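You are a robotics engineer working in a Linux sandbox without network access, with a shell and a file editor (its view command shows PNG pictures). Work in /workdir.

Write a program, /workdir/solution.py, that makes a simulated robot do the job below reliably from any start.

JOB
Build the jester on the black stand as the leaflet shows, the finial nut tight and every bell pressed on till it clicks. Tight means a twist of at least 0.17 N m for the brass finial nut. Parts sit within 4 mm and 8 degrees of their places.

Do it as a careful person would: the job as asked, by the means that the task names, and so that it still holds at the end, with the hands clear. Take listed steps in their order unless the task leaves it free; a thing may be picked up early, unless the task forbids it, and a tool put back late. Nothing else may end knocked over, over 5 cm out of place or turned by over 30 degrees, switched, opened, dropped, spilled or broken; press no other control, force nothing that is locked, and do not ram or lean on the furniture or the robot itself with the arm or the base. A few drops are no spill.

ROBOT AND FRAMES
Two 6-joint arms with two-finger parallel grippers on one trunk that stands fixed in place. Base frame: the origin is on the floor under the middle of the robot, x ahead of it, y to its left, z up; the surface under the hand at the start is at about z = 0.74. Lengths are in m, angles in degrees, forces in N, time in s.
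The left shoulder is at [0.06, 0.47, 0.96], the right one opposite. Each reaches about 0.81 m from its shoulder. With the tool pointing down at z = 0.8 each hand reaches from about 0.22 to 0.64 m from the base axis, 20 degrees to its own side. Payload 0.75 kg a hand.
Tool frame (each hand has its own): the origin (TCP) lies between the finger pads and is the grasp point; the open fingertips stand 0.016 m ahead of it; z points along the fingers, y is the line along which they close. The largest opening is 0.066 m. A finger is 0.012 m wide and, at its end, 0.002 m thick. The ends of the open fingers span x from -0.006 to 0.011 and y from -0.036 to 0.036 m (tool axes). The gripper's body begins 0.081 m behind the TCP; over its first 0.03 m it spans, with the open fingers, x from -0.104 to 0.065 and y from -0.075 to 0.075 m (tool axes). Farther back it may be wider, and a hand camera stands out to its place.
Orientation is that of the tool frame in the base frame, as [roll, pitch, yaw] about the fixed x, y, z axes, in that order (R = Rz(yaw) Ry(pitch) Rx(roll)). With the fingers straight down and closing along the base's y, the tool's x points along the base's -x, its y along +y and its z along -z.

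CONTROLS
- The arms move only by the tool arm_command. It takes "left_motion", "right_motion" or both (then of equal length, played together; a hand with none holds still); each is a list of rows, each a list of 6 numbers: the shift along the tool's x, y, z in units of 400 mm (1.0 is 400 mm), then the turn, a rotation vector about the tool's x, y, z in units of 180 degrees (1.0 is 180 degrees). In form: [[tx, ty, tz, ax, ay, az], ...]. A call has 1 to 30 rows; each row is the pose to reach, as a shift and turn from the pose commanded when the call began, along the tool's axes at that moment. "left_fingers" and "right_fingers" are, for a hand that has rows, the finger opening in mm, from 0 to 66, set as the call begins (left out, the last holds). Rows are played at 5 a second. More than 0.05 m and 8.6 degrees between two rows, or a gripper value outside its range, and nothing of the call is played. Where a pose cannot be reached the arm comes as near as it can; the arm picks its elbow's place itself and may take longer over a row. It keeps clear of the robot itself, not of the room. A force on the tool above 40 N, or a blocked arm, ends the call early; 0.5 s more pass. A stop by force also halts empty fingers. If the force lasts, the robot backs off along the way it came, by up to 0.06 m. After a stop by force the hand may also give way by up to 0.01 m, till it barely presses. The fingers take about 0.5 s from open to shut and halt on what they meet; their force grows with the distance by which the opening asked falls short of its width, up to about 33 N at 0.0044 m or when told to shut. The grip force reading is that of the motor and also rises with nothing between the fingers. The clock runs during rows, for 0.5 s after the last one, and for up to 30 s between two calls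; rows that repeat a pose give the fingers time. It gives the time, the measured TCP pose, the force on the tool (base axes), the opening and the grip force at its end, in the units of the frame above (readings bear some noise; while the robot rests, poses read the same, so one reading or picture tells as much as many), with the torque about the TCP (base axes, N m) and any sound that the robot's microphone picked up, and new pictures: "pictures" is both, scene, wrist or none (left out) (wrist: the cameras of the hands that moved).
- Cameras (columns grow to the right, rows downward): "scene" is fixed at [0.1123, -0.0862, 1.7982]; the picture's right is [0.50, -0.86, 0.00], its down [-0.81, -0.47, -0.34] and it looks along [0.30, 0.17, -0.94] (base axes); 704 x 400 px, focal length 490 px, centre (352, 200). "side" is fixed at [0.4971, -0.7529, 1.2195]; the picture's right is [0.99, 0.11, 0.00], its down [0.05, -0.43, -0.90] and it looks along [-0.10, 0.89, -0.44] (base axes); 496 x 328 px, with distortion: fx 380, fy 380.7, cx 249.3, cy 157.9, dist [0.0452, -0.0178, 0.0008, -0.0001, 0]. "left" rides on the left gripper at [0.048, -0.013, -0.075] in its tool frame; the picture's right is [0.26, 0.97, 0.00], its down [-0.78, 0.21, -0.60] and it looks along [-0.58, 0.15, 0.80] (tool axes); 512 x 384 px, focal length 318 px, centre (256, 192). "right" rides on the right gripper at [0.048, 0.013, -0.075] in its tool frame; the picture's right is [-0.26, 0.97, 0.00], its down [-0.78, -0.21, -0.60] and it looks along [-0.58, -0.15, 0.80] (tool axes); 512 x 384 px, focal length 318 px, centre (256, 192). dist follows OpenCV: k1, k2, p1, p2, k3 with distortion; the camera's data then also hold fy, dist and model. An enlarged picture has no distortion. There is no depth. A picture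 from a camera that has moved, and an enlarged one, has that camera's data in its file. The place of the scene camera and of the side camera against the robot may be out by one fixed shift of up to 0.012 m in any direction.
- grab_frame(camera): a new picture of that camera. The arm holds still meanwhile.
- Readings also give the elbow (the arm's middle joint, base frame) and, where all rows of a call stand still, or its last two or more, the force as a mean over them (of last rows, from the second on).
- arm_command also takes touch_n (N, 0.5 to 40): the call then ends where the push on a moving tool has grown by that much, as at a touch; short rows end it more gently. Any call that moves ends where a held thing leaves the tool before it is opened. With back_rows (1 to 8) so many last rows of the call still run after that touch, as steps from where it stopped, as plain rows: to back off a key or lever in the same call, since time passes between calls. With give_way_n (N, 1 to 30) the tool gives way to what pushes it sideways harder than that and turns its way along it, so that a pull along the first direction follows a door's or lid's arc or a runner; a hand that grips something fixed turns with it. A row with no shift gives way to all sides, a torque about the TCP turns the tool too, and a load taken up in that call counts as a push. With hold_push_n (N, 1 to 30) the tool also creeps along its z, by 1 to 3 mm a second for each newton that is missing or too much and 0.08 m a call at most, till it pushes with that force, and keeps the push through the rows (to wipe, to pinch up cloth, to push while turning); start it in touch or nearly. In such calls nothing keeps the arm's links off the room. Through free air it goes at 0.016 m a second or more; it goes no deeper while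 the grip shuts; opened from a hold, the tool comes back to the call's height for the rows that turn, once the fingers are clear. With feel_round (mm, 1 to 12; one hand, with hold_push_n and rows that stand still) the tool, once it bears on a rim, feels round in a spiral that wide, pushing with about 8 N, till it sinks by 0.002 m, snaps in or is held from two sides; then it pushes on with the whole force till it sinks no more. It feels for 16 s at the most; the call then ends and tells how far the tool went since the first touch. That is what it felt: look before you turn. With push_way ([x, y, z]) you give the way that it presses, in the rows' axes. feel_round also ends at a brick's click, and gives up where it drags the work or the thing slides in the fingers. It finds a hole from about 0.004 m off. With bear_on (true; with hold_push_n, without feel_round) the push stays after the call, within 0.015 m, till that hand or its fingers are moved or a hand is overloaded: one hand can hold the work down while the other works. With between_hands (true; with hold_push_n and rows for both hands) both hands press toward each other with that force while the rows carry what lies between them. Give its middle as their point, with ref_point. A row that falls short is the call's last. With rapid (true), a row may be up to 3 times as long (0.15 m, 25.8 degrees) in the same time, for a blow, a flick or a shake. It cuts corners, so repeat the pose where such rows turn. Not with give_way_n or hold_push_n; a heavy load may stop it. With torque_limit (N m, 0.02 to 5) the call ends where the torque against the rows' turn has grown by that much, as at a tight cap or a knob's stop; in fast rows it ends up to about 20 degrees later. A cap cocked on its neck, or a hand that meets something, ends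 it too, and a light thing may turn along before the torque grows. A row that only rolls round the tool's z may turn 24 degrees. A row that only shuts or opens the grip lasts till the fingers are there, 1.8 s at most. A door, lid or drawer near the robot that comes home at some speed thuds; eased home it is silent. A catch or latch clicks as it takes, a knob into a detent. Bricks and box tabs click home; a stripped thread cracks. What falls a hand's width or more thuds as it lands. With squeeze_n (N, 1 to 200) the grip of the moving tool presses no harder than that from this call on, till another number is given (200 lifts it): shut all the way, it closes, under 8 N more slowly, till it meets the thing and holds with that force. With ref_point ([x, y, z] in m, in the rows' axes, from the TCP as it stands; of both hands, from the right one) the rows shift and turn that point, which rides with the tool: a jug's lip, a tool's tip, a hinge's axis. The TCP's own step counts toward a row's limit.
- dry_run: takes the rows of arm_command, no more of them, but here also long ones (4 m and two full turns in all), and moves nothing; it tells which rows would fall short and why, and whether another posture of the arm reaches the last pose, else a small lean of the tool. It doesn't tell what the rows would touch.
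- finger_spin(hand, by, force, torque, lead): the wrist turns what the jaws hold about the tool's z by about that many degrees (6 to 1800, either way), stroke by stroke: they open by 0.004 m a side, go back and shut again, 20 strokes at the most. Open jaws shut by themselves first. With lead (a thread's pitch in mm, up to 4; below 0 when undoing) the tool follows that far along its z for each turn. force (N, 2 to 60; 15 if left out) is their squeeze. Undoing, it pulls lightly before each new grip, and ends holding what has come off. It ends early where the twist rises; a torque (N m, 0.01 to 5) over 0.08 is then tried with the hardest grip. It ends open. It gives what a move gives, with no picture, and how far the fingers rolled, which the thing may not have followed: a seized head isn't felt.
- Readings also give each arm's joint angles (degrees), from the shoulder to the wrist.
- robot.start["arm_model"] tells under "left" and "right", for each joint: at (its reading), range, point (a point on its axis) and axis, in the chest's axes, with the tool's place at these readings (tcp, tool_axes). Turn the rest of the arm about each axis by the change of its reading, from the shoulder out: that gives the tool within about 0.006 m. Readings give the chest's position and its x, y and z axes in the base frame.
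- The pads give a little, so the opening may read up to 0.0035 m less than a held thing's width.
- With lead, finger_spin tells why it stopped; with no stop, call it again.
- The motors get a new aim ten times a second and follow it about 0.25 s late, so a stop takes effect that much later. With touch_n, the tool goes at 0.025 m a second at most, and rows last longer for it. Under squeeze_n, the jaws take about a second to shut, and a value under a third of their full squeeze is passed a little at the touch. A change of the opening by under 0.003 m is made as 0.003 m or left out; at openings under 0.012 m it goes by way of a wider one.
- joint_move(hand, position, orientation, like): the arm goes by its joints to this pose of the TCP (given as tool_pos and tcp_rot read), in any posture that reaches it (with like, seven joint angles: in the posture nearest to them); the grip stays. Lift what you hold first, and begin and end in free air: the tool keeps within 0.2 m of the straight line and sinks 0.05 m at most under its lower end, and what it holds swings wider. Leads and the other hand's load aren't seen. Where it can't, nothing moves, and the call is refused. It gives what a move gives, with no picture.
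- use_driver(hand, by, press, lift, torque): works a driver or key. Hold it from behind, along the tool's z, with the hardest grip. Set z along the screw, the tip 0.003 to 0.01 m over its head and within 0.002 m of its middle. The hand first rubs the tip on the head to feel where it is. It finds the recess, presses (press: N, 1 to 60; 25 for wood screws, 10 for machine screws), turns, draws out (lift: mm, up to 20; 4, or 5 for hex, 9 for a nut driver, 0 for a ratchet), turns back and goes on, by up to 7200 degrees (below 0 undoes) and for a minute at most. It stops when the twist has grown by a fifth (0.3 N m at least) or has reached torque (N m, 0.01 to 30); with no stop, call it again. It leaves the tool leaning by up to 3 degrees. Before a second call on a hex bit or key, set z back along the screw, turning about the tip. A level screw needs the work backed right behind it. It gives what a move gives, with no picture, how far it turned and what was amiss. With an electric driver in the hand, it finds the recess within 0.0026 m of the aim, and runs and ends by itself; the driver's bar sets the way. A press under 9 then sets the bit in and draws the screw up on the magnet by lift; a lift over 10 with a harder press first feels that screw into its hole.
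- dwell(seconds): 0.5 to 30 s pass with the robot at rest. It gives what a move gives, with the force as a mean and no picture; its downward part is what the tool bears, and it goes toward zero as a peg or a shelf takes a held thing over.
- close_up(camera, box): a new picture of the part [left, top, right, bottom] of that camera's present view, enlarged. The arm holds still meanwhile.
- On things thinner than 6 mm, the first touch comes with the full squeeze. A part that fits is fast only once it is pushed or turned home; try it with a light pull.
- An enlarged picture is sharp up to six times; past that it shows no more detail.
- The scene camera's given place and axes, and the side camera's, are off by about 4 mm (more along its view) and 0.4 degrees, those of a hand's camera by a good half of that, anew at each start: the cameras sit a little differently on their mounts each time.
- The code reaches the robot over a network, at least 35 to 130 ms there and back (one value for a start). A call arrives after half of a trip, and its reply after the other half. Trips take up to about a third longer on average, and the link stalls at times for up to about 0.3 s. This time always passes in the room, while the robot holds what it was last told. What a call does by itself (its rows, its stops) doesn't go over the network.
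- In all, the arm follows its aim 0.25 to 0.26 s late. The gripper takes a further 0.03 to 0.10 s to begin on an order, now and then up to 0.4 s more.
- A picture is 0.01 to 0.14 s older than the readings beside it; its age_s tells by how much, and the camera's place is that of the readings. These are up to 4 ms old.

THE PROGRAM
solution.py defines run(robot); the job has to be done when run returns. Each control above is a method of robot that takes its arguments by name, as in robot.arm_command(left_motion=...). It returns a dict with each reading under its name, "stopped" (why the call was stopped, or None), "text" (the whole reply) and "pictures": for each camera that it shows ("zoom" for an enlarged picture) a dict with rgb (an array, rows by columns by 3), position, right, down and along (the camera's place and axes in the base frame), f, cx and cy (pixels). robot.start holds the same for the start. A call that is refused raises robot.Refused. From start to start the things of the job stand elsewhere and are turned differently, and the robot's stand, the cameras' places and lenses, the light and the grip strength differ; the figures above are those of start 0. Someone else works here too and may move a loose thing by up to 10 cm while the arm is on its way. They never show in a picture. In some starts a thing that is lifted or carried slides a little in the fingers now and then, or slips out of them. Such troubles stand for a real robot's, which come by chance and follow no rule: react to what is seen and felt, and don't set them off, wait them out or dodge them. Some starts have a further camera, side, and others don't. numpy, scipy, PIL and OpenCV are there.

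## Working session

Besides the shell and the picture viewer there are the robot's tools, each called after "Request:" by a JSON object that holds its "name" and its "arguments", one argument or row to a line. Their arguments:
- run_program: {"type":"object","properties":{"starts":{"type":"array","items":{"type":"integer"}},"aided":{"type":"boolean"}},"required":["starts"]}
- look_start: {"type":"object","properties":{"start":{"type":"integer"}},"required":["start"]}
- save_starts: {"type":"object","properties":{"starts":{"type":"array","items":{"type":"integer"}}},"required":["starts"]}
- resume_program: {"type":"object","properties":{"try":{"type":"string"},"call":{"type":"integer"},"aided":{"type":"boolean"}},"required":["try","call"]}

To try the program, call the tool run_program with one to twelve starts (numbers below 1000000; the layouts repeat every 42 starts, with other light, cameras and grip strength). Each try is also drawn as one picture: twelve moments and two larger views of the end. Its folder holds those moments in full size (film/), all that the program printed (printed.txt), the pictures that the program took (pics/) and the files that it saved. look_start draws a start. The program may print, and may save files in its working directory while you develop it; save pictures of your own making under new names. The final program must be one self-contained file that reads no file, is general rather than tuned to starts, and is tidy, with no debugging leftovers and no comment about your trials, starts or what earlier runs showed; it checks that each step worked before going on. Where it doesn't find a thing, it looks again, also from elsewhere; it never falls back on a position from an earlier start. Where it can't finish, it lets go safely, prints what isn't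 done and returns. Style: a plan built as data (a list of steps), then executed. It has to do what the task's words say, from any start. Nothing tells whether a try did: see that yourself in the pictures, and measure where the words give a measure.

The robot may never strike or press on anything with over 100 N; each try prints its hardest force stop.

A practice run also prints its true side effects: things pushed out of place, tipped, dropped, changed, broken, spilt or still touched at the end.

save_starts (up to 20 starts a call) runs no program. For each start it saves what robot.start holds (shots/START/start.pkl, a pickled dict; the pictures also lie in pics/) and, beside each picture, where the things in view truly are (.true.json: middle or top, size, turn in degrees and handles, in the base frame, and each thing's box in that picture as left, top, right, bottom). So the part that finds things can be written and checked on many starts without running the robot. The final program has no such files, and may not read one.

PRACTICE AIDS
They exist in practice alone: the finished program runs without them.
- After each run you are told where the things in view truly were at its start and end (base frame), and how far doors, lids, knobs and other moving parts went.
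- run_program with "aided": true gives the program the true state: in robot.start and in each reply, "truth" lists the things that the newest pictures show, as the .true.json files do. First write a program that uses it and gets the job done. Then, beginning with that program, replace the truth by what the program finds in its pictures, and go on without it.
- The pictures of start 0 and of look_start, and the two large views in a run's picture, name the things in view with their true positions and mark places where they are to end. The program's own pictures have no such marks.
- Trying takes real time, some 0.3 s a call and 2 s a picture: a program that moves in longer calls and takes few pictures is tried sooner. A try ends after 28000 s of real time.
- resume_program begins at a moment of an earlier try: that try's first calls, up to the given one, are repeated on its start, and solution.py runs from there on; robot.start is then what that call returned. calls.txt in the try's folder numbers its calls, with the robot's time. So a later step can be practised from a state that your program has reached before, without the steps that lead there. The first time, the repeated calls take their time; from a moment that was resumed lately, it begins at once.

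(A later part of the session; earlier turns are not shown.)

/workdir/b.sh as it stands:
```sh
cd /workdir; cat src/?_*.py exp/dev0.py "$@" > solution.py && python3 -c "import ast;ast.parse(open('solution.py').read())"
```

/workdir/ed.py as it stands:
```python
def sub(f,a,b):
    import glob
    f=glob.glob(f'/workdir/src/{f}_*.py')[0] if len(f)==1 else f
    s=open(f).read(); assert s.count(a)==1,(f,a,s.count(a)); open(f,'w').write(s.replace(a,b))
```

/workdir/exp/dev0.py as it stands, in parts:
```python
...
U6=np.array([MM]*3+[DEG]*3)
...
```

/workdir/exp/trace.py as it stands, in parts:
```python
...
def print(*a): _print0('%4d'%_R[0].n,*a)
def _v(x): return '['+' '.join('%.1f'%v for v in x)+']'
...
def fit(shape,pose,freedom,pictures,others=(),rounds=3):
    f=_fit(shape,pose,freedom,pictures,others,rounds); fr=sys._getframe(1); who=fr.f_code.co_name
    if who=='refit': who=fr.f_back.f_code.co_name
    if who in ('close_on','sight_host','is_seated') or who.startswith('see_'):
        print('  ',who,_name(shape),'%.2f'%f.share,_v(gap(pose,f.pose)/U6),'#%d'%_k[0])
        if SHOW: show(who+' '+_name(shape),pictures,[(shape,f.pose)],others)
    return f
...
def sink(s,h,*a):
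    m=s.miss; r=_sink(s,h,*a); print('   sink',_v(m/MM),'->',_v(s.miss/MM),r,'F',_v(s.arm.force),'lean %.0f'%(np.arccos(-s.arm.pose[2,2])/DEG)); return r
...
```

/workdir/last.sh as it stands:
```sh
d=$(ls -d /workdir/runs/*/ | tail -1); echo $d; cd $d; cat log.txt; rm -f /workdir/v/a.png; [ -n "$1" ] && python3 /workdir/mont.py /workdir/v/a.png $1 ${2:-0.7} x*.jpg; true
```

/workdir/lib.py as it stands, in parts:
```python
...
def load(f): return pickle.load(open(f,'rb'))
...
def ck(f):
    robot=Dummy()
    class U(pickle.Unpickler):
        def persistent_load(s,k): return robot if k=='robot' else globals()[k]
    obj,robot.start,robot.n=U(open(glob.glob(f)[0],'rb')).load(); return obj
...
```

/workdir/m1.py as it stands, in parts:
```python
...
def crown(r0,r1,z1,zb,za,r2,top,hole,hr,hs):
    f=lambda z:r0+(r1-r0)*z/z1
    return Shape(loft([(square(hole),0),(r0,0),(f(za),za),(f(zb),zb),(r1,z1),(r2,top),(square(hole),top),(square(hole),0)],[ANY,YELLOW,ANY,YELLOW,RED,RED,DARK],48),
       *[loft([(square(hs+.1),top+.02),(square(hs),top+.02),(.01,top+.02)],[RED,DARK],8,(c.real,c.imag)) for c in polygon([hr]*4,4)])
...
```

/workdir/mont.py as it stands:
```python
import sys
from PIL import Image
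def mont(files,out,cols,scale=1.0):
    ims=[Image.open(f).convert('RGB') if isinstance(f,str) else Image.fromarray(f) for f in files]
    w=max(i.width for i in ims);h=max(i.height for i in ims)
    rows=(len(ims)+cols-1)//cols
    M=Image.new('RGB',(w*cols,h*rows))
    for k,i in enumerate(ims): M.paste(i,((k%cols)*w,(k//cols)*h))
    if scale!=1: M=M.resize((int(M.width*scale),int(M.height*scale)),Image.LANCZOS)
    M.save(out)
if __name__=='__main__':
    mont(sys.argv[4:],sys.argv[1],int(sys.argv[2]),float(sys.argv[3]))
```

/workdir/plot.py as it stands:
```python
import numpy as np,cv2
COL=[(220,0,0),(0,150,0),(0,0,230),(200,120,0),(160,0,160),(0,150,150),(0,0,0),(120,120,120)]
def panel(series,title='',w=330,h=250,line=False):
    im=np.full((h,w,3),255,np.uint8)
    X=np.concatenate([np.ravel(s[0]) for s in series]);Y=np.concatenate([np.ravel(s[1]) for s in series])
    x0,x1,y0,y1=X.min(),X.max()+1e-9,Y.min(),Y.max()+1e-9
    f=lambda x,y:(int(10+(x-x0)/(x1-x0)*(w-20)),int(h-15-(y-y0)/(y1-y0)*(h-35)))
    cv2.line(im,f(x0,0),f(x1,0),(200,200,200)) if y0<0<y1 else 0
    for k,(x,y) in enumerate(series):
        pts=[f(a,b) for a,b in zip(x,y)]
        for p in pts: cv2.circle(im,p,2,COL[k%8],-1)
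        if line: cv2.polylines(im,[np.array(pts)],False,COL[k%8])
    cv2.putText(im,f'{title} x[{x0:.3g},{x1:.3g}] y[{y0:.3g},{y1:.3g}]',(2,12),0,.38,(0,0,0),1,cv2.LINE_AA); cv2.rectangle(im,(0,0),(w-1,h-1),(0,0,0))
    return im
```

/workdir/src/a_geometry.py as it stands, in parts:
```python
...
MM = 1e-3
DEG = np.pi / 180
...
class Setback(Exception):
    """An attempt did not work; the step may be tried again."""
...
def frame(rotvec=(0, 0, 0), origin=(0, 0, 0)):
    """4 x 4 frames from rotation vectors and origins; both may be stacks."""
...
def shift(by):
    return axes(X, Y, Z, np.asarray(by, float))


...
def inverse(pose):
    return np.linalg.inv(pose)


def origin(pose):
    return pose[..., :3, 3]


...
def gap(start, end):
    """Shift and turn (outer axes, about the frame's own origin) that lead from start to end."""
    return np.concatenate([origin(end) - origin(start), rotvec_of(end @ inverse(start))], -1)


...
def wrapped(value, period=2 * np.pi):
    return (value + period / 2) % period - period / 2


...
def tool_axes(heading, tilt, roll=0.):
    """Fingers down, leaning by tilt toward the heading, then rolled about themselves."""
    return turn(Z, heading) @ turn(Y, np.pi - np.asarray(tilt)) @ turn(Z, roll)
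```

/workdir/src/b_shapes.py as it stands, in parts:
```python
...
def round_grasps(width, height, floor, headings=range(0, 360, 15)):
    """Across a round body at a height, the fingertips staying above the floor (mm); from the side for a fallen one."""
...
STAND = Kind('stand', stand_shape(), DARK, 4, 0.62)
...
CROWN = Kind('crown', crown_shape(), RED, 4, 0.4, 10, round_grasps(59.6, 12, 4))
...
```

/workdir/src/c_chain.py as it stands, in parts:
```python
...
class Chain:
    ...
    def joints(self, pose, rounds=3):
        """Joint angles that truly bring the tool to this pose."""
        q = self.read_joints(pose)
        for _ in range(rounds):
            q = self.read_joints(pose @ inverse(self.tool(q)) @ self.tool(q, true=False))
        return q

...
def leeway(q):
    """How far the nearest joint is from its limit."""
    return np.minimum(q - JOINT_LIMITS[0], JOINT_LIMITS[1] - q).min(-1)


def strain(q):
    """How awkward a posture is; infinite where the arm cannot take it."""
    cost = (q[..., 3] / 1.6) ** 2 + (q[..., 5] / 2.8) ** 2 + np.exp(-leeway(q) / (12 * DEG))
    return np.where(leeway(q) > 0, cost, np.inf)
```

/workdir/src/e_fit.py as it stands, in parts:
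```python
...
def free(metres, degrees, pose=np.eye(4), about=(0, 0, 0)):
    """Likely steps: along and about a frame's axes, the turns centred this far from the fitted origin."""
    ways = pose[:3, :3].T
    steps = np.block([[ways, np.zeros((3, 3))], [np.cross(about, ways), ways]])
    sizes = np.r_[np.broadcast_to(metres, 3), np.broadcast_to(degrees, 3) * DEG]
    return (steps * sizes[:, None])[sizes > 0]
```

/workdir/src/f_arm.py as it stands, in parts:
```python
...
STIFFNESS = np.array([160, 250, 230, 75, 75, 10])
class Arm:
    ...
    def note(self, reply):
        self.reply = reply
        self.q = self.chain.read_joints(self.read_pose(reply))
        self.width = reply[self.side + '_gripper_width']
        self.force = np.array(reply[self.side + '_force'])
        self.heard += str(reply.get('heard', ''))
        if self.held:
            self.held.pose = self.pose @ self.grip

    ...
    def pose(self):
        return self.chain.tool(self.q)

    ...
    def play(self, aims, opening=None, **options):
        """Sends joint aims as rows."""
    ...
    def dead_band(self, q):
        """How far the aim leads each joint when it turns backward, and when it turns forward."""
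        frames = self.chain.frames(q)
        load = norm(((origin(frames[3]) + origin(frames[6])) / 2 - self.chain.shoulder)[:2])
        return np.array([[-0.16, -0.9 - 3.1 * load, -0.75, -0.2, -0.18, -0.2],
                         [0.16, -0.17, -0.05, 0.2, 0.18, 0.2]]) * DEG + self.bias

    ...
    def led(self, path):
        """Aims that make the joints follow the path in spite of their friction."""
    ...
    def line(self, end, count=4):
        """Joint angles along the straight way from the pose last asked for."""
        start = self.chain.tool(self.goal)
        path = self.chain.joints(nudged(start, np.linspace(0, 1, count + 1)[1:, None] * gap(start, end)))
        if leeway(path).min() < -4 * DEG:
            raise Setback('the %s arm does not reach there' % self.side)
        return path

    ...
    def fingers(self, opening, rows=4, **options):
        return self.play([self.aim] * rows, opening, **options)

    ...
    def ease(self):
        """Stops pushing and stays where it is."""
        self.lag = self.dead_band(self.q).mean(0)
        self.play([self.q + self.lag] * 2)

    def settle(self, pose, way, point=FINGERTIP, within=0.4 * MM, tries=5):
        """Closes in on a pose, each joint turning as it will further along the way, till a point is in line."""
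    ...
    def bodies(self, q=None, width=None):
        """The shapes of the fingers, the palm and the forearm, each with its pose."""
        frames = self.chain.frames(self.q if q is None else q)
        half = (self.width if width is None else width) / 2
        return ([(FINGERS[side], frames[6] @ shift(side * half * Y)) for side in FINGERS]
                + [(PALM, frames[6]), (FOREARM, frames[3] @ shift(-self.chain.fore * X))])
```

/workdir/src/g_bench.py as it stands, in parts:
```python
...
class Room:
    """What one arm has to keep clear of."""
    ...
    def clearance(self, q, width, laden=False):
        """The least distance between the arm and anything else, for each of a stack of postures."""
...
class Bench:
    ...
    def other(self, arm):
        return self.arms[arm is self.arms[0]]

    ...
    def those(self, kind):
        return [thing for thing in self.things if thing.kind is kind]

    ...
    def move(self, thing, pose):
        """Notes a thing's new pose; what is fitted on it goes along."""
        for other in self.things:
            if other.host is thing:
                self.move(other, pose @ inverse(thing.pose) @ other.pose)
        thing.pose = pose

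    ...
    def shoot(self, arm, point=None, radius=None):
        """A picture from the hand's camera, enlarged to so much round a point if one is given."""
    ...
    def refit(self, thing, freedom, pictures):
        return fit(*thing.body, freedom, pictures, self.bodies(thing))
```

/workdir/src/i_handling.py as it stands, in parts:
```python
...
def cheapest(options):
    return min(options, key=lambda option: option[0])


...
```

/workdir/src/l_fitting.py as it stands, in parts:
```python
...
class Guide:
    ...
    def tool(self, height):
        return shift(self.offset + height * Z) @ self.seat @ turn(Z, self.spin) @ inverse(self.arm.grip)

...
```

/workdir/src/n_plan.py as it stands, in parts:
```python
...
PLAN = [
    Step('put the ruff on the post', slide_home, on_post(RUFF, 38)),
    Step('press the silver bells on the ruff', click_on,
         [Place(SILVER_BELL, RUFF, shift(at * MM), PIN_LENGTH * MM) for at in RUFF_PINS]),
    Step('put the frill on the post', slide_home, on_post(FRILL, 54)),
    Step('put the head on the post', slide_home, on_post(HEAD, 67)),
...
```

```bash
cd /workdir; cat > p3.py <<'EOF'
from lib import *
B=ck('/workdir/runs/023_start7/ck_0810.pkl')
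for n in range(20):
    T={}
    for f in glob.glob(f'shots/{n}/pics/*.true.json'):
        d=json.load(open(f))
        for t in (d if isinstance(d,list) else d['things']): T[t['name']]=t
    st=load(f'shots/{n}/start.pkl')
    s=T['black jester stand']; out=[]
    for a in B.arms:
        r=[]
        for pitch in (0,10,20,30,40,50):
            h=np.arange(-180,180,5)*DEG
            tools=shift(np.r_[s['centre'][:2],.906])@tool_axes(h,pitch*DEG)@shift(-.01*Z)
            r.append(int((leeway(a.chain.joints(tools))>4*DEG).sum()*5))
        out.append(r)
    print(n,s['centre'][:2],s['yaw'],T.get('masked jester head',{}).get('yaw'),out)
EOF
python3 p3.py; ls v pics | head -40
```

```text
0 [0.47, 0.14] -45.0 92.0 [[330, 325, 270, 235, 220, 180], [0, 0, 0, 0, 0, 55]]
1 [0.499, -0.028] -167.0 26.0 [[0, 0, 0, 70, 100, 110], [0, 0, 115, 135, 145, 120]]
2 [0.52, 0.079] -45.0 -178.0 [[0, 75, 135, 145, 155, 130], [0, 0, 0, 0, 45, 75]]
3 [0.419, 0.081] -22.0 -19.0 [[330, 325, 260, 230, 220, 180], [0, 0, 10, 90, 110, 100]]
4 [0.41, -0.09] 170.0 75.0 [[0, 0, 0, 80, 100, 120], [325, 325, 325, 260, 220, 195]]
5 [0.449, 0.115] 138.0 138.0 [[330, 330, 270, 235, 220, 180], [0, 0, 0, 0, 65, 90]]
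6 [0.38, 0.08] 90.0 -2.0 [[325, 325, 325, 265, 225, 200], [0, 0, 85, 115, 135, 110]]
7 [0.456, 0.098] -46.0 -46.0 [[330, 305, 230, 210, 200, 170], [0, 0, 0, 25, 75, 95]]
8 [0.458, -0.024] -71.0 137.0 [[0, 0, 75, 115, 125, 120], [0, 135, 155, 160, 165, 135]]
9 [0.487, 0.063] 172.0 67.0 [[0, 130, 155, 160, 165, 140], [0, 0, 0, 50, 90, 105]]
10 [0.417, 0.116] -86.0 89.0 [[325, 325, 325, 265, 230, 195], [0, 0, 0, 45, 85, 100]]
11 [0.465, 0.087] -47.0 39.0 [[330, 240, 210, 200, 190, 160], [0, 0, 0, 35, 85, 100]]
12 [0.46, 0.092] -47.0 -47.0 [[330, 270, 220, 205, 200, 160], [0, 0, 0, 35, 85, 95]]
13 [0.385, 0.071] 14.0 96.0 [[325, 325, 305, 255, 230, 195], [0, 0, 95, 125, 135, 115]]
14 [0.461, 0.044] 23.0 -152.0 [[0, 150, 160, 165, 170, 145], [0, 0, 50, 100, 120, 110]]
15 [0.456, 0.084] -45.0 125.0 [[330, 255, 215, 200, 195, 160], [0, 0, 0, 55, 95, 100]]
16 [0.462, 0.189] -44.0 -44.0 [[325, 325, 325, 275, 230, 210], [0, 0, 0, 0, 0, 0]]
17 [0.513, 0.042] -45.0 -57.0 [[0, 0, 100, 125, 135, 120], [0, 0, 0, 50, 90, 105]]
18 [0.446, -0.002] 49.0 -46.0 [[0, 45, 125, 140, 145, 130], [0, 105, 140, 155, 155, 130]]
19 [0.431, 0.095] 175.0 -148.0 [[325, 325, 265, 235, 215, 180], [0, 0, 0, 60, 100, 100]]
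pics:

v:
b.png
cal_004_start11.pkl
cal_004_start3.pkl
hornT.pkl
m1.png
m2.png
m3.png
m4.png
o.txt
ortho_004_start11.npy
ortho_004_start3.npy
scene1.pkl
scene12.pkl
scene16.pkl
scene19.pkl
scene2.pkl
scene7.pkl
scene9.pkl
```

```bash
cd /workdir; ls runs; ls runs/00[0-3]*/pics | head -40; ls -la v/*.png
```

```text
002_start4
003_start0
004_start11
004_start3
005_start0
005_start3
006_start3
007_start3
008_start3
009_start3
010_start3
011_start3
012_start3
013_start3
014_start3
015_start3
016_start3
017_start0
017_start1
017_start10
017_start12
017_start14
017_start16
017_start17
017_start19
017_start2
017_start4
017_start7
017_start9
018_start1
018_start12
018_start16
018_start19
018_start2
018_start7
018_start9
019_start1
019_start7
020_start7
021_start7
022_start7
023_start7
runs/002_start4/pics:
000_left.json
000_left.png
000_right.json
000_right.png
000_scene.json
000_scene.png
000_side.json
000_side.png
001_zoom.json
001_zoom.png
002_zoom.json
002_zoom.png
003_zoom.json
003_zoom.png
004_zoom.json
004_zoom.png
005_zoom.json
005_zoom.png

runs/003_start0/pics:
000_left.json
000_left.png
000_right.json
000_right.png
000_scene.json
000_scene.png
000_side.json
000_side.png
006_left.json
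006_left.png
007_zoom.json
007_zoom.png
010_left.json
010_left.png
011_zoom.json
011_zoom.png
015_left.json
015_left.png
016_zoom.json
-rw-r--r-- 1 agent agent  967317 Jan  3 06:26 v/b.png
-rw-r--r-- 1 agent agent 2844461 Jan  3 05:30 v/m1.png
-rw-r--r-- 1 agent agent 2599392 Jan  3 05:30 v/m2.png
-rw-r--r-- 1 agent agent 2192459 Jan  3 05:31 v/m3.png
-rw-r--r-- 1 agent agent 2717919 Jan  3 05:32 v/m4.png
```

```bash
cd /workdir; ls runs/003_start0/pics/*.png; python3 mont.py v/a.png 3 0.9 $(ls runs/003_start0/pics/*zoom.png | head -6)
```

```text
runs/003_start0/pics/000_left.png
runs/003_start0/pics/000_right.png
runs/003_start0/pics/000_scene.png
runs/003_start0/pics/000_side.png
runs/003_start0/pics/006_left.png
runs/003_start0/pics/007_zoom.png
runs/003_start0/pics/010_left.png
runs/003_start0/pics/011_zoom.png
runs/003_start0/pics/015_left.png
runs/003_start0/pics/016_zoom.png
runs/003_start0/pics/019_left.png
runs/003_start0/pics/020_zoom.png
runs/003_start0/pics/024_left.png
runs/003_start0/pics/025_zoom.png
runs/003_start0/pics/029_left.png
runs/003_start0/pics/030_zoom.png
runs/003_start0/pics/089_zoom.png
runs/003_start0/pics/090_zoom.png
runs/003_start0/pics/091_zoom.png
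runs/003_start0/pics/092_zoom.png
runs/003_start0/pics/093_zoom.png
runs/003_start0/pics/095_zoom.png
```

View /workdir/v/a.png

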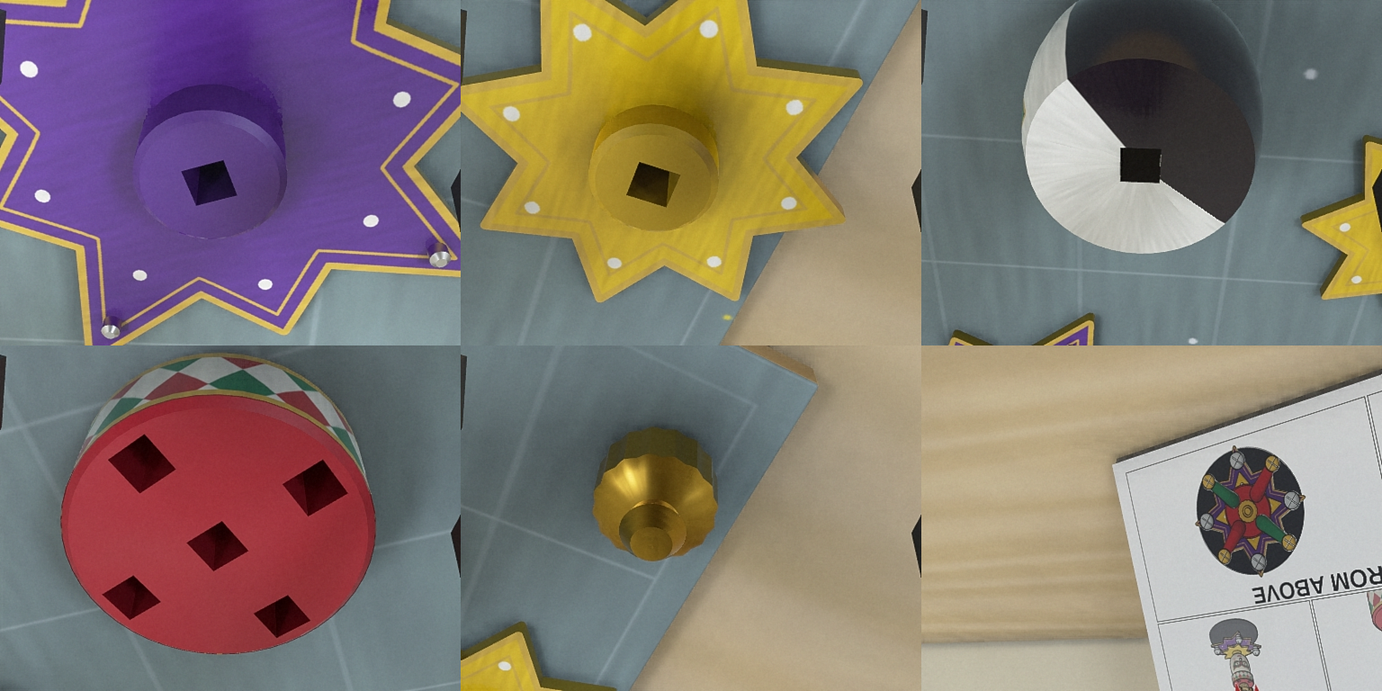

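```bash
cd /workdir; python3 mont.py v/a.png 2 1.0 $(ls runs/002_start4/pics/*zoom.png | sed -n '2,5p')
```

```text
(no output)
```

View /workdir/v/a.png

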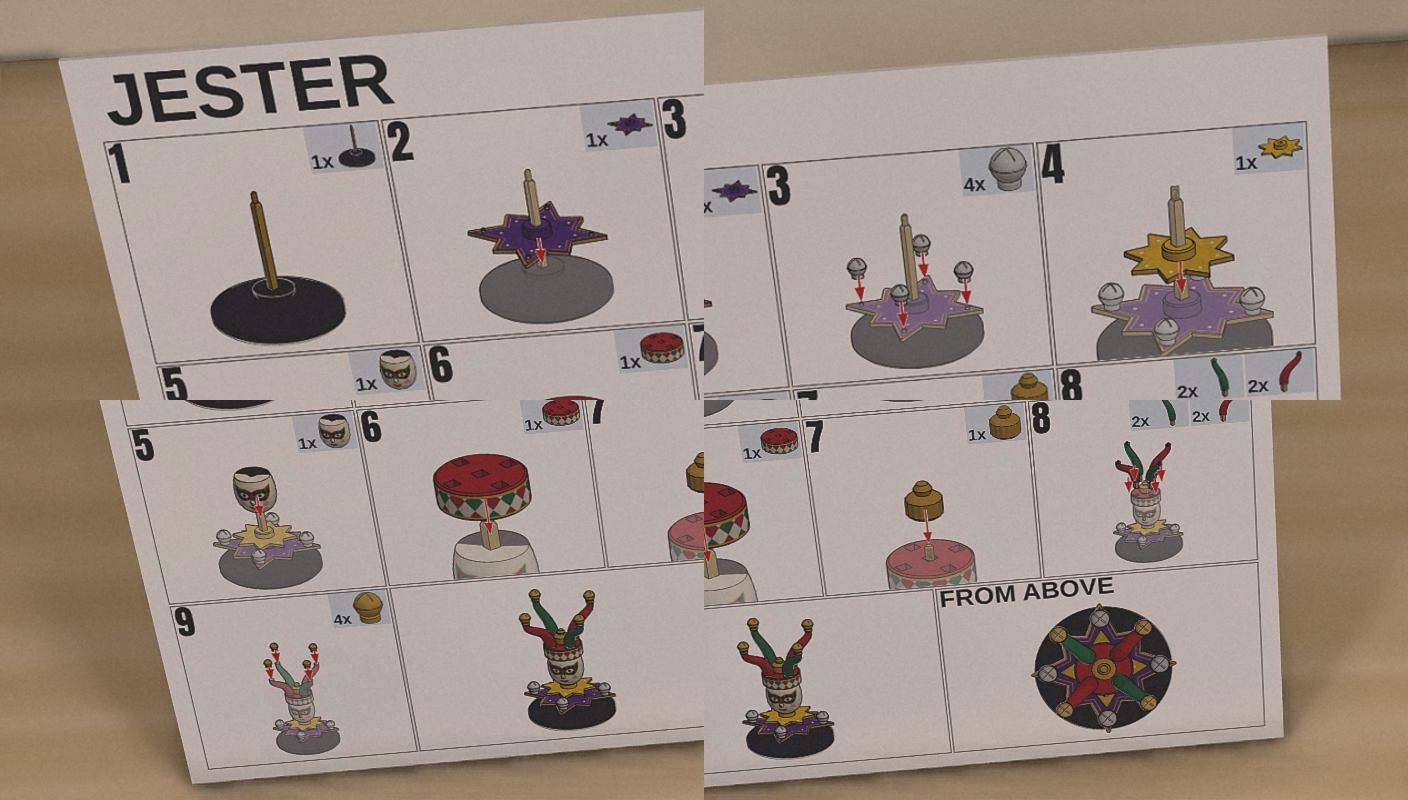

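```bash
cd /workdir; cat > src/m_nut.py <<'EOF'


# ---------------------------------------------------------------- the nut

LEAD = 1 * MM / (2 * np.pi)
TIGHT = 0.27
TURNING_GRASPS = round_grasps(25, 9, 3, [0])


class Turner:
    """Turns the nut about the post's axis in strokes, with the hand leaning if it cannot stand upright there."""

    def __init__(self, bench, arm, nut):
        self.bench, self.arm, self.nut = bench, arm, nut
        self.stand, self.crown = bench.those(STAND)[0], bench.those(CROWN)[0]
        self.height = nut.pose[2, 3] - self.stand.pose[2, 3]
        room, options = Room(bench, arm, bench.bodies(nut) + bench.other(arm).bodies()), []
        angles = np.arange(0, -720, -5) * DEG
        for self.grasp in TURNING_GRASPS:
            q = self.joints(angles)
            costs = np.where((leeway(q) > 4 * DEG) & (room.clearance(q, self.grasp.opening) > MM), strain(q), np.inf)
            for count in (37, 28, 21, 15, 10):
                means = np.lib.stride_tricks.sliding_window_view(costs, count).mean(1)
                options.append((means.min() + 4 * abs(self.grasp.frame[0, 2]) + 60 / count,
                                self.grasp, angles[means.argmin():][:count]))
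        cost, self.grasp, self.angles = cheapest(options)
        if cost == np.inf:
            raise Setback('the %s hand has no room to turn the nut' % arm.side)

    def tools(self, angles, heights=0.):
        return shift(origin(self.stand.pose) + np.multiply.outer(self.height + heights, Z)) @ turn(Z, angles) @ self.grasp.frame

    def joints(self, angles, heights=0.):
        return self.arm.chain.joints(self.tools(angles, heights))

    def look(self):
        """Sees where the crown is now, and how high the nut."""
        bench, stand = self.bench, self.stand
        picture = bench.shoot(self.arm, origin(self.nut.pose), 0.036)
        seen = bench.refit(self.crown, free([MM, MM, 0], [0, 0, 3]), [picture])
        if seen.share < 0.45 * CROWN.clarity:
            raise Setback('the crown is not where it was')
        bench.move(stand, seen.pose @ inverse(self.crown.pose) @ stand.pose)
        self.nut.pose = stand.pose @ shift(self.height * Z)
        self.nut.pose = bench.refit(self.nut, free([0, 0, 0.5 * MM], 0), [picture]).pose
        self.height = self.nut.pose[2, 3] - stand.pose[2, 3]

    def regrip(self, squeeze):
        arm = self.arm
        arm.held = None
        arm.fingers(self.grasp.opening, squeeze_n=200)
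        last = abs(self.joints(self.angles) - arm.q).max(1).argmin()
        arm.play(arm.led(list(arm.line(self.tools(self.angles[last], MM), 8)) + list(self.joints(self.angles[last::-1], MM))))
        self.look()
        arm.settle(self.tools(self.angles[0]), -Z)
        arm.fingers(0, 6, squeeze_n=squeeze)

    def turn(self, angles):
        """Turns through the angles; returns the twist that the motors then bear."""
        arm = self.arm
        angles = np.r_[angles, angles[-1], angles[-1], angles[-1] - DEG]
        path = self.joints(angles, LEAD * (angles - self.angles[0]))
        arm.play(arm.led(path[:-1]))
        return -arm.wrench @ gap(*arm.chain.tool(path[-2:], true=False)) / DEG


def screw_on(guide, entry):
    pass
EOF
python3 - <<'EOF'
from ed import sub
sub('f',"""        self.force = np.array(reply[self.side + '_force'])
""","""        self.force = np.array(reply.get(self.side + '_mean force', reply[self.side + '_force']))
        self.wrench = np.r_[self.force, reply[self.side + '_torque']]
""")
sub('exp/trace.py',"'is_seated')","'is_seated','look')")
EOF
cat > exp/e18.py <<'EOF'
def tr(B,a):
    r=B.robot.grab_frame(camera=a.side)
    return [(t['centre'],t['yaw'],t['tilt']) for t in r['truth'] if 'nut' in t['name'] or 'stand' in t['name']]
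def nut_exp(guide,entry):
    B,a=guide.bench,guide.arm
    a.settle(guide.tool(entry+2.5*MM),-Z,guide.point)
    guide.sink(entry-5*MM,3*MM,(4,)); a.ease()
    T=Turner(B,a,a.held); A=T.angles; print('stroke',A[[0,-1]]/DEG,np.arcsin(T.grasp.frame[0,2])/DEG)
    def kq(ang): return ((a.aim-a.q-a.dead_band(a.q)[a.forward,range(6)])*STIFFNESS)@(T.joints(ang-DEG)-T.joints(ang))/DEG
    still=0
    for k in range(30):
        T.regrip(6); t1=T.turn(A[:1]-3*DEG); k1=kq(A[0]-3*DEG); t2=T.turn(A[1:]); r=tr(B,a); print('h %.2f'%(T.height/MM),'tw %.3f %.3f | %.3f %.3f'%(t1,t2,k1,kq(A[-1])),'w %.1f'%(a.width/MM),_v(gap(T.tools(A[-1]),a.pose)/U6),r)
        if k and abs(wrapped(r[-1][1]-y,360))<.5*(A[0]-A[-1])/DEG: break
        y=r[-1][1]
    T.regrip(200)
    for k in range(1,22):
        t=T.turn(A[:1]-k*DEG); print(k,'tw %.3f %.3f'%(t,kq(A[0]-k*DEG)),_v(gap(T.tools(A[0]),a.pose)/U6),a.wrench,tr(B,a))
    raise Halt
PLAN[5].fasten=nut_exp
TURNING_GRASPS=TURNING_GRASPS[abs(TURNING_GRASPS.frame[:,0,2]-.5)<.01]
EOF
sh b.sh exp/trace.py exp/e18.py
```

```text
(no output)
```

Request:
{"name": "resume_program", "arguments": {
  "try": "019_start7",
  "call": 706,
  "aided": true
}}

```text
start 7: the program ran to its end; ended at 2006 s after 301 calls; force stops 0; side effects: js finial is still touched; picture: runs/024_start7/film.png
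truly, at the start (base frame, m): black jester stand middle [0.456, 0.098, 0.827], turned -46.0 degrees; purple ruff middle [0.506, 0.313, 0.757], turned -46.0 degrees; yellow frill middle [0.426, 0.488, 0.755], turned -81.0 degrees; masked jester head middle [0.359, 0.325, 0.777], turned -46.0 degrees; harlequin crown middle [0.368, 0.234, 0.76], turned -71.0 degrees; red horn middle [0.522, -0.068, 0.796], turned -1.0 degrees; green horn middle [0.576, -0.039, 0.756], turned -52.0 degrees; red horn middle [0.592, 0.028, 0.753], turned 68.0 degrees; green horn middle [0.573, -0.163, 0.756], turned -48.0 degrees; brass finial nut middle [0.332, 0.491, 0.762], turned 100.0 degrees; silver bell middle [0.496, -0.357, 0.749], turned 91.0 degrees; gold bell middle [0.416, -0.217, 0.759], turned -69.0 degrees; silver bell middle [0.308, -0.072, 0.76], turned 3.0 degrees; gold bell middle [0.337, -0.023, 0.759], turned -89.0 degrees; silver bell middle [0.298, -0.153, 0.76], turned 83.0 degrees; gold bell middle [0.313, 0.063, 0.759], turned 103.0 degrees
truly, at the end (base frame, m): black jester stand middle [0.447, 0.102, 0.827], turned -55.0 degrees; purple ruff middle [0.447, 0.102, 0.795], turned -145.0 degrees; yellow frill middle [0.447, 0.102, 0.809], turned 124.0 degrees; masked jester head middle [0.447, 0.102, 0.844], turned -56.0 degrees; harlequin crown middle [0.447, 0.102, 0.883], turned -147.0 degrees; green horn middle [0.576, -0.039, 0.756], turned -52.0 degrees; red horn middle [0.592, 0.029, 0.752], turned 67.0 degrees; green horn middle [0.573, -0.163, 0.756], turned -48.0 degrees; brass finial nut middle [0.447, 0.102, 0.907], turned 39.0 degrees; silver bell middle [0.391, 0.112, 0.802], turned 141.0 degrees; gold bell middle [0.416, -0.217, 0.759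], turned -69.0 degrees; silver bell middle [0.456, 0.158, 0.802], turned 22.0 degrees; gold bell middle [0.337, -0.023, 0.759], turned -89.0 degrees; silver bell middle [0.503, 0.093, 0.802], turned 62.0 degrees; gold bell middle [0.313, 0.063, 0.759], turned 103.0 degrees; gold bell middle [0.314, -0.272, 0.759], turned 73.0 degrees
```

```bash
cd /workdir; sh last.sh | sed -n '/FIT nut/,$p' | cut -c1-220
```

```text
 766 FIT nut t 1434 real 77
 774    inspect nut 0.46 [332.5 492.1 762.9] moved 2.0 tilt 0 #7
 782    sight_host stand 0.49 [0.1 -0.4 0.0 0.0 0.0 -0.0] #8
 782    sight_host stand 0.26 [-0.2 0.3 0.1 0.0 0.0 -0.0] #9
 782   take left nut cost 0.0 w 25/35 lean 0 tilt 0 [0.0 0.0 7.0]
 787    close_on nut 0.40 [-0.1 -0.1 -0.0 0.1 -0.1 -0.1] #10
 796    shut w 23.8 [-0.4 -0.0 -0.2]
 799    grip 0.45 [-0.4 -0.4 0.0 -0.3 0.1 -0.1] w 23.8 #11
 802    grip 0.36 [-1.7 -0.1 -0.4 0.2 0.3 0.2] w 23.8 #12
 808    sink [0.3 0.2 14.6] -> [-0.3 0.0 5.7] True F [2.3 -2.3 8.6] lean 0
 809 stroke [-310. -490.] 29.999999999999996
 812    look crown 0.55 [-0.3 0.2 0.0 -0.0 -0.0 0.3] #13
 812    look nut 0.41 [0.0 0.0 -0.1 0.0 0.0 -0.0] #14
 820 h 150.66 tw 0.209 0.067 | 0.206 -0.447 w 24.5 [1.4 1.1 -2.2 0.2 -0.4 -0.2] [([0.451, 0.102, 0.827], -45.0, 0), ([0.451, 0.102, 0.913], -119.0, 0)]
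 824    look crown 0.56 [0.2 -0.1 0.0 -0.0 0.0 0.1] #15
 824    look nut 0.41 [0.0 0.0 -0.3 0.0 -0.0 -0.0] #16
 830 h 150.31 tw 0.224 0.184 | -1.121 -0.450 w 24.5 [0.5 0.8 -2.6 0.5 -0.4 -0.3] [([0.451, 0.102, 0.827], -45.0, 0), ([0.451, 0.102, 0.912], 61.0, 0)]
 834    look crown 0.56 [-0.2 -0.1 0.0 0.0 0.0 -0.1] #17
 834    look nut 0.40 [0.0 0.0 -0.2 0.0 -0.0 -0.0] #18
 844 h 150.08 tw 0.206 0.203 | -0.035 0.573 w 24.5 [1.0 1.3 -2.6 0.5 -0.6 -0.3] [([0.451, 0.102, 0.827], -46.0, 0), ([0.451, 0.102, 0.912], -118.0, 0)]
 848    look crown 0.55 [-0.1 0.1 0.0 0.0 -0.0 -0.1] #19
 848    look nut 0.41 [0.0 0.0 -0.4 -0.0 0.0 0.0] #20
 854 h 149.66 tw 0.203 0.170 | 1.347 0.079 w 24.5 [-1.1 1.1 -3.4 0.4 -0.1 -0.7] [([0.449, 0.102, 0.827], -53.0, 0), ([0.449, 0.102, 0.912], 61.0, 0)]
 858    look crown 0.48 [-2.0 0.7 0.0 0.0 -0.0 1.7] #21
 858    look nut 0.39 [0.0 0.0 -0.3 0.0 0.0 -0.0] #22
 865 h 149.33 tw 0.238 0.205 | 4.229 -1.017 w 24.5 [0.3 0.7 -3.0 0.4 -0.4 -0.7] [([0.448, 0.102, 0.827], -54.0, 0), ([0.448, 0.102, 0.911], -118.0, 0)]
 869    look crown 0.49 [-0.5 0.1 0.0 -0.0 0.0 -0.9] #23
 869    look nut 0.39 [0.0 0.0 -0.5 -0.0 0.0 -0.0] #24
 875 h 148.79 tw 0.206 0.212 | 2.243 1.212 w 24.5 [0.2 0.4 -2.3 0.1 -0.5 -0.5] [([0.448, 0.103, 0.827], -54.0, 0), ([0.448, 0.103, 0.91], 61.0, 0)]
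 879    look crown 0.51 [-0.2 0.0 0.0 -0.0 -0.0 -1.3] #25
 879    look nut 0.39 [0.0 0.0 -0.6 -0.0 0.0 0.0] #26
 886 h 148.15 tw 0.183 0.234 | 1.290 -0.687 w 24.5 [0.8 1.0 -3.1 0.4 -0.4 -0.5] [([0.448, 0.103, 0.827], -54.0, 0), ([0.448, 0.103, 0.91], -119.0, 0)]
 890    look crown 0.50 [-0.1 -0.0 0.0 0.0 0.0 0.2] #27
 890    look nut 0.38 [0.0 0.0 -0.5 0.0 -0.0 -0.0] #28
 898 h 147.70 tw 0.220 0.218 | 4.753 3.238 w 24.5 [0.5 0.7 -2.2 0.1 -0.6 -0.2] [([0.448, 0.103, 0.827], -54.0, 0), ([0.448, 0.103, 0.909], 62.0, 0)]
 902    look crown 0.51 [0.2 0.1 0.0 0.0 -0.0 -0.2] #29
 902    look nut 0.36 [0.0 0.0 -0.5 0.0 -0.0 0.0] #30
 908 h 147.17 tw 0.216 0.168 | 4.672 0.166 w 24.5 [0.4 0.2 -1.7 0.0 -0.5 -0.5] [([0.448, 0.103, 0.827], -54.0, 0), ([0.448, 0.103, 0.909], -119.0, 0)]
 912    look crown 0.52 [-0.2 -0.1 0.0 0.0 -0.0 0.1] #31
 912    look nut 0.35 [0.0 0.0 -0.5 -0.0 0.0 -0.0] #32
 919 h 146.68 tw 0.193 0.114 | 1.548 -0.458 w 24.5 [0.1 0.2 -3.1 0.3 -0.3 -0.3] [([0.448, 0.102, 0.827], -54.0, 0), ([0.448, 0.102, 0.908], 61.0, 0)]
 923    look crown 0.49 [-0.3 -0.0 0.0 -0.0 0.0 -0.5] #33
 923    look nut 0.34 [0.0 0.0 -0.5 -0.0 0.0 0.0] #34
 929 h 146.14 tw 0.189 0.195 | 3.584 -0.320 w 24.5 [0.3 0.2 -2.0 0.3 -0.5 -0.4] [([0.448, 0.102, 0.827], -54.0, 0), ([0.448, 0.102, 0.908], -119.0, 0)]
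 933    look crown 0.51 [-0.2 -0.1 0.0 -0.0 0.0 0.1] #35
 933    look nut 0.32 [0.0 0.0 -0.5 0.0 0.0 0.0] #36
 943 h 145.63 tw 0.212 0.219 | 0.281 0.028 w 24.5 [0.1 0.3 -1.9 0.2 -0.4 -0.4] [([0.447, 0.102, 0.827], -55.0, 0), ([0.447, 0.102, 0.907], 62.0, 0)]
 947    look crown 0.50 [-0.7 -0.3 0.0 -0.0 0.0 -0.8] #37
 947    look nut 0.31 [0.0 0.0 -0.4 0.0 -0.0 -0.0] #38
 955 h 145.22 tw 0.213 0.228 | -1.322 0.835 w 24.5 [0.1 -0.2 1.1 -0.2 -0.6 -0.6] [([0.447, 0.102, 0.827], -55.0, 0), ([0.447, 0.102, 0.907], 55.0, 0)]
 959    look crown 0.50 [-0.0 0.2 0.0 0.0 0.0 -0.4] #39
 959    look nut 0.31 [0.0 0.0 -0.2 -0.0 0.0 -0.0] #40
 967 1 tw 0.281 -1.131 [0.2 0.3 1.0 -0.0 -0.2 -1.0] [  9.73 -12.97   0.92   0.     0.12   0.22] [([0.447, 0.102, 0.827], -55.0, 0), ([0.447, 0.102, 0.907], 54.0, 0)]
 969 2 tw 0.273 3.073 [0.2 0.3 1.0 0.1 -0.1 -1.5] [  9.67 -13.63   0.4   -0.01   0.03   0.21] [([0.447, 0.102, 0.827], -55.0, 0), ([0.447, 0.102, 0.907], 54.0, 0)]
 971 3 tw 0.271 0.793 [0.2 0.3 1.1 -0.0 0.0 -2.9] [ 10.38 -12.88   0.71   0.08   0.04   0.21] [([0.447, 0.102, 0.827], -55.0, 0), ([0.447, 0.102, 0.907], 52.0, 0)]
 973 4 tw 0.309 4.455 [0.3 0.3 1.0 0.1 0.0 -3.4] [  9.55 -13.02   0.62  -0.01   0.07   0.25] [([0.447, 0.102, 0.827], -55.0, 0), ([0.447, 0.102, 0.907], 52.0, 0)]
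 975 5 tw 0.032 -2.196 [0.2 0.5 1.0 -0.1 -0.1 -5.3] [  9.07 -11.89   0.68  -0.35  -0.09  -0.02] [([0.447, 0.102, 0.827], -55.0, 0), ([0.447, 0.102, 0.907], 51.0, 0)]
 977 6 tw 0.295 1.805 [0.2 0.4 1.0 -0.0 -0.1 -5.6] [  8.12 -10.57  -0.34   0.     0.07   0.25] [([0.447, 0.102, 0.827], -55.0, 0), ([0.447, 0.102, 0.907], 50.0, 0)]
 979 7 tw 0.284 3.260 [0.2 0.4 1.0 0.1 -0.1 -6.5] [  8.72 -12.     0.92   0.01   0.03   0.23] [([0.447, 0.102, 0.827], -55.0, 0), ([0.447, 0.102, 0.907], 50.0, 0)]
 981 8 tw 0.302 3.019 [0.1 0.4 1.0 0.0 0.1 -7.6] [  9.18 -11.47   0.68   0.12   0.06   0.25] [([0.447, 0.102, 0.827], -55.0, 0), ([0.447, 0.102, 0.907], 49.0, 0)]
 983 9 tw 0.331 4.359 [0.1 0.4 1.0 0.2 0.1 -8.5] [  8.87 -12.04   0.39  -0.03   0.08   0.28] [([0.447, 0.102, 0.827], -55.0, 0), ([0.447, 0.102, 0.907], 48.0, 0)]
 985 10 tw 0.195 1.295 [0.3 0.4 1.1 -0.0 -0.1 -9.8] [ 7.38 -9.06 -0.85 -0.14 -0.01  0.16] [([0.447, 0.102, 0.827], -55.0, 0), ([0.447, 0.102, 0.907], 47.0, 0)]
 987 11 tw 0.298 2.819 [0.3 0.5 1.1 0.1 -0.1 -10.6] [  8.81 -11.72   0.25  -0.02   0.09   0.25] [([0.447, 0.102, 0.827], -55.0, 0), ([0.447, 0.102, 0.907], 46.0, 0)]
 989 12 tw 0.316 2.847 [0.3 0.5 1.0 0.0 -0.0 -11.6] [  8.98 -11.11   0.14   0.08   0.06   0.27] [([0.447, 0.102, 0.827], -55.0, 0), ([0.447, 0.102, 0.907], 46.0, 0)]
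 991 13 tw 0.317 4.544 [0.4 0.5 1.0 0.1 0.0 -12.3] [  8.61 -11.65   0.39  -0.02   0.09   0.27] [([0.447, 0.102, 0.827], -55.0, 0), ([0.447, 0.102, 0.907], 45.0, 0)]
 993 14 tw 0.406 1.454 [0.2 0.6 1.0 0.1 -0.1 -13.9] [  8.64 -11.08   0.14   0.2    0.12   0.36] [([0.447, 0.102, 0.827], -55.0, 0), ([0.447, 0.102, 0.907], 44.0, 0)]
 995 15 tw 0.348 3.495 [0.3 0.6 1.0 0.1 -0.1 -14.4] [  8.27 -12.4    0.01  -0.03   0.08   0.3 ] [([0.447, 0.102, 0.827], -55.0, 0), ([0.447, 0.102, 0.907], 43.0, 0)]
 997 16 tw 0.336 3.003 [0.2 0.7 1.1 0.1 -0.1 -15.5] [  8.55 -12.08  -0.08   0.03   0.11   0.29] [([0.447, 0.102, 0.827], -55.0, 0), ([0.447, 0.102, 0.907], 42.0, 0)]
 999 17 tw 0.355 2.590 [0.3 0.7 1.0 0.1 -0.1 -16.6] [  8.46 -12.02  -0.2    0.02   0.1    0.31] [([0.447, 0.102, 0.827], -55.0, 0), ([0.447, 0.102, 0.907], 42.0, 0)]
1001 18 tw 0.396 2.779 [0.1 0.8 1.2 0.1 -0.1 -17.5] [  8.34 -12.16  -0.21   0.07   0.11   0.35] [([0.447, 0.102, 0.827], -55.0, 0), ([0.447, 0.102, 0.907], 41.0, 0)]
1003 19 tw 0.385 1.455 [0.1 0.9 1.2 -0.0 -0.1 -18.8] [  8.38 -12.04  -0.15   0.06   0.11   0.34] [([0.447, 0.102, 0.827], -55.0, 0), ([0.447, 0.102, 0.907], 40.0, 0)]
1005 20 tw 0.464 1.801 [0.1 0.9 1.2 -0.1 0.0 -19.7] [  8.39 -12.02   0.06   0.07   0.15   0.42] [([0.447, 0.102, 0.827], -55.0, 0), ([0.447, 0.102, 0.907], 40.0, 0)]
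1007 21 tw 0.419 2.797 [0.1 0.9 1.2 0.0 0.1 -20.5] [  8.15 -10.65   0.05   0.07   0.09   0.38] [([0.447, 0.102, 0.827], -55.0, 0), ([0.447, 0.102, 0.907], 39.0, 0)]
1007 END real 880
```

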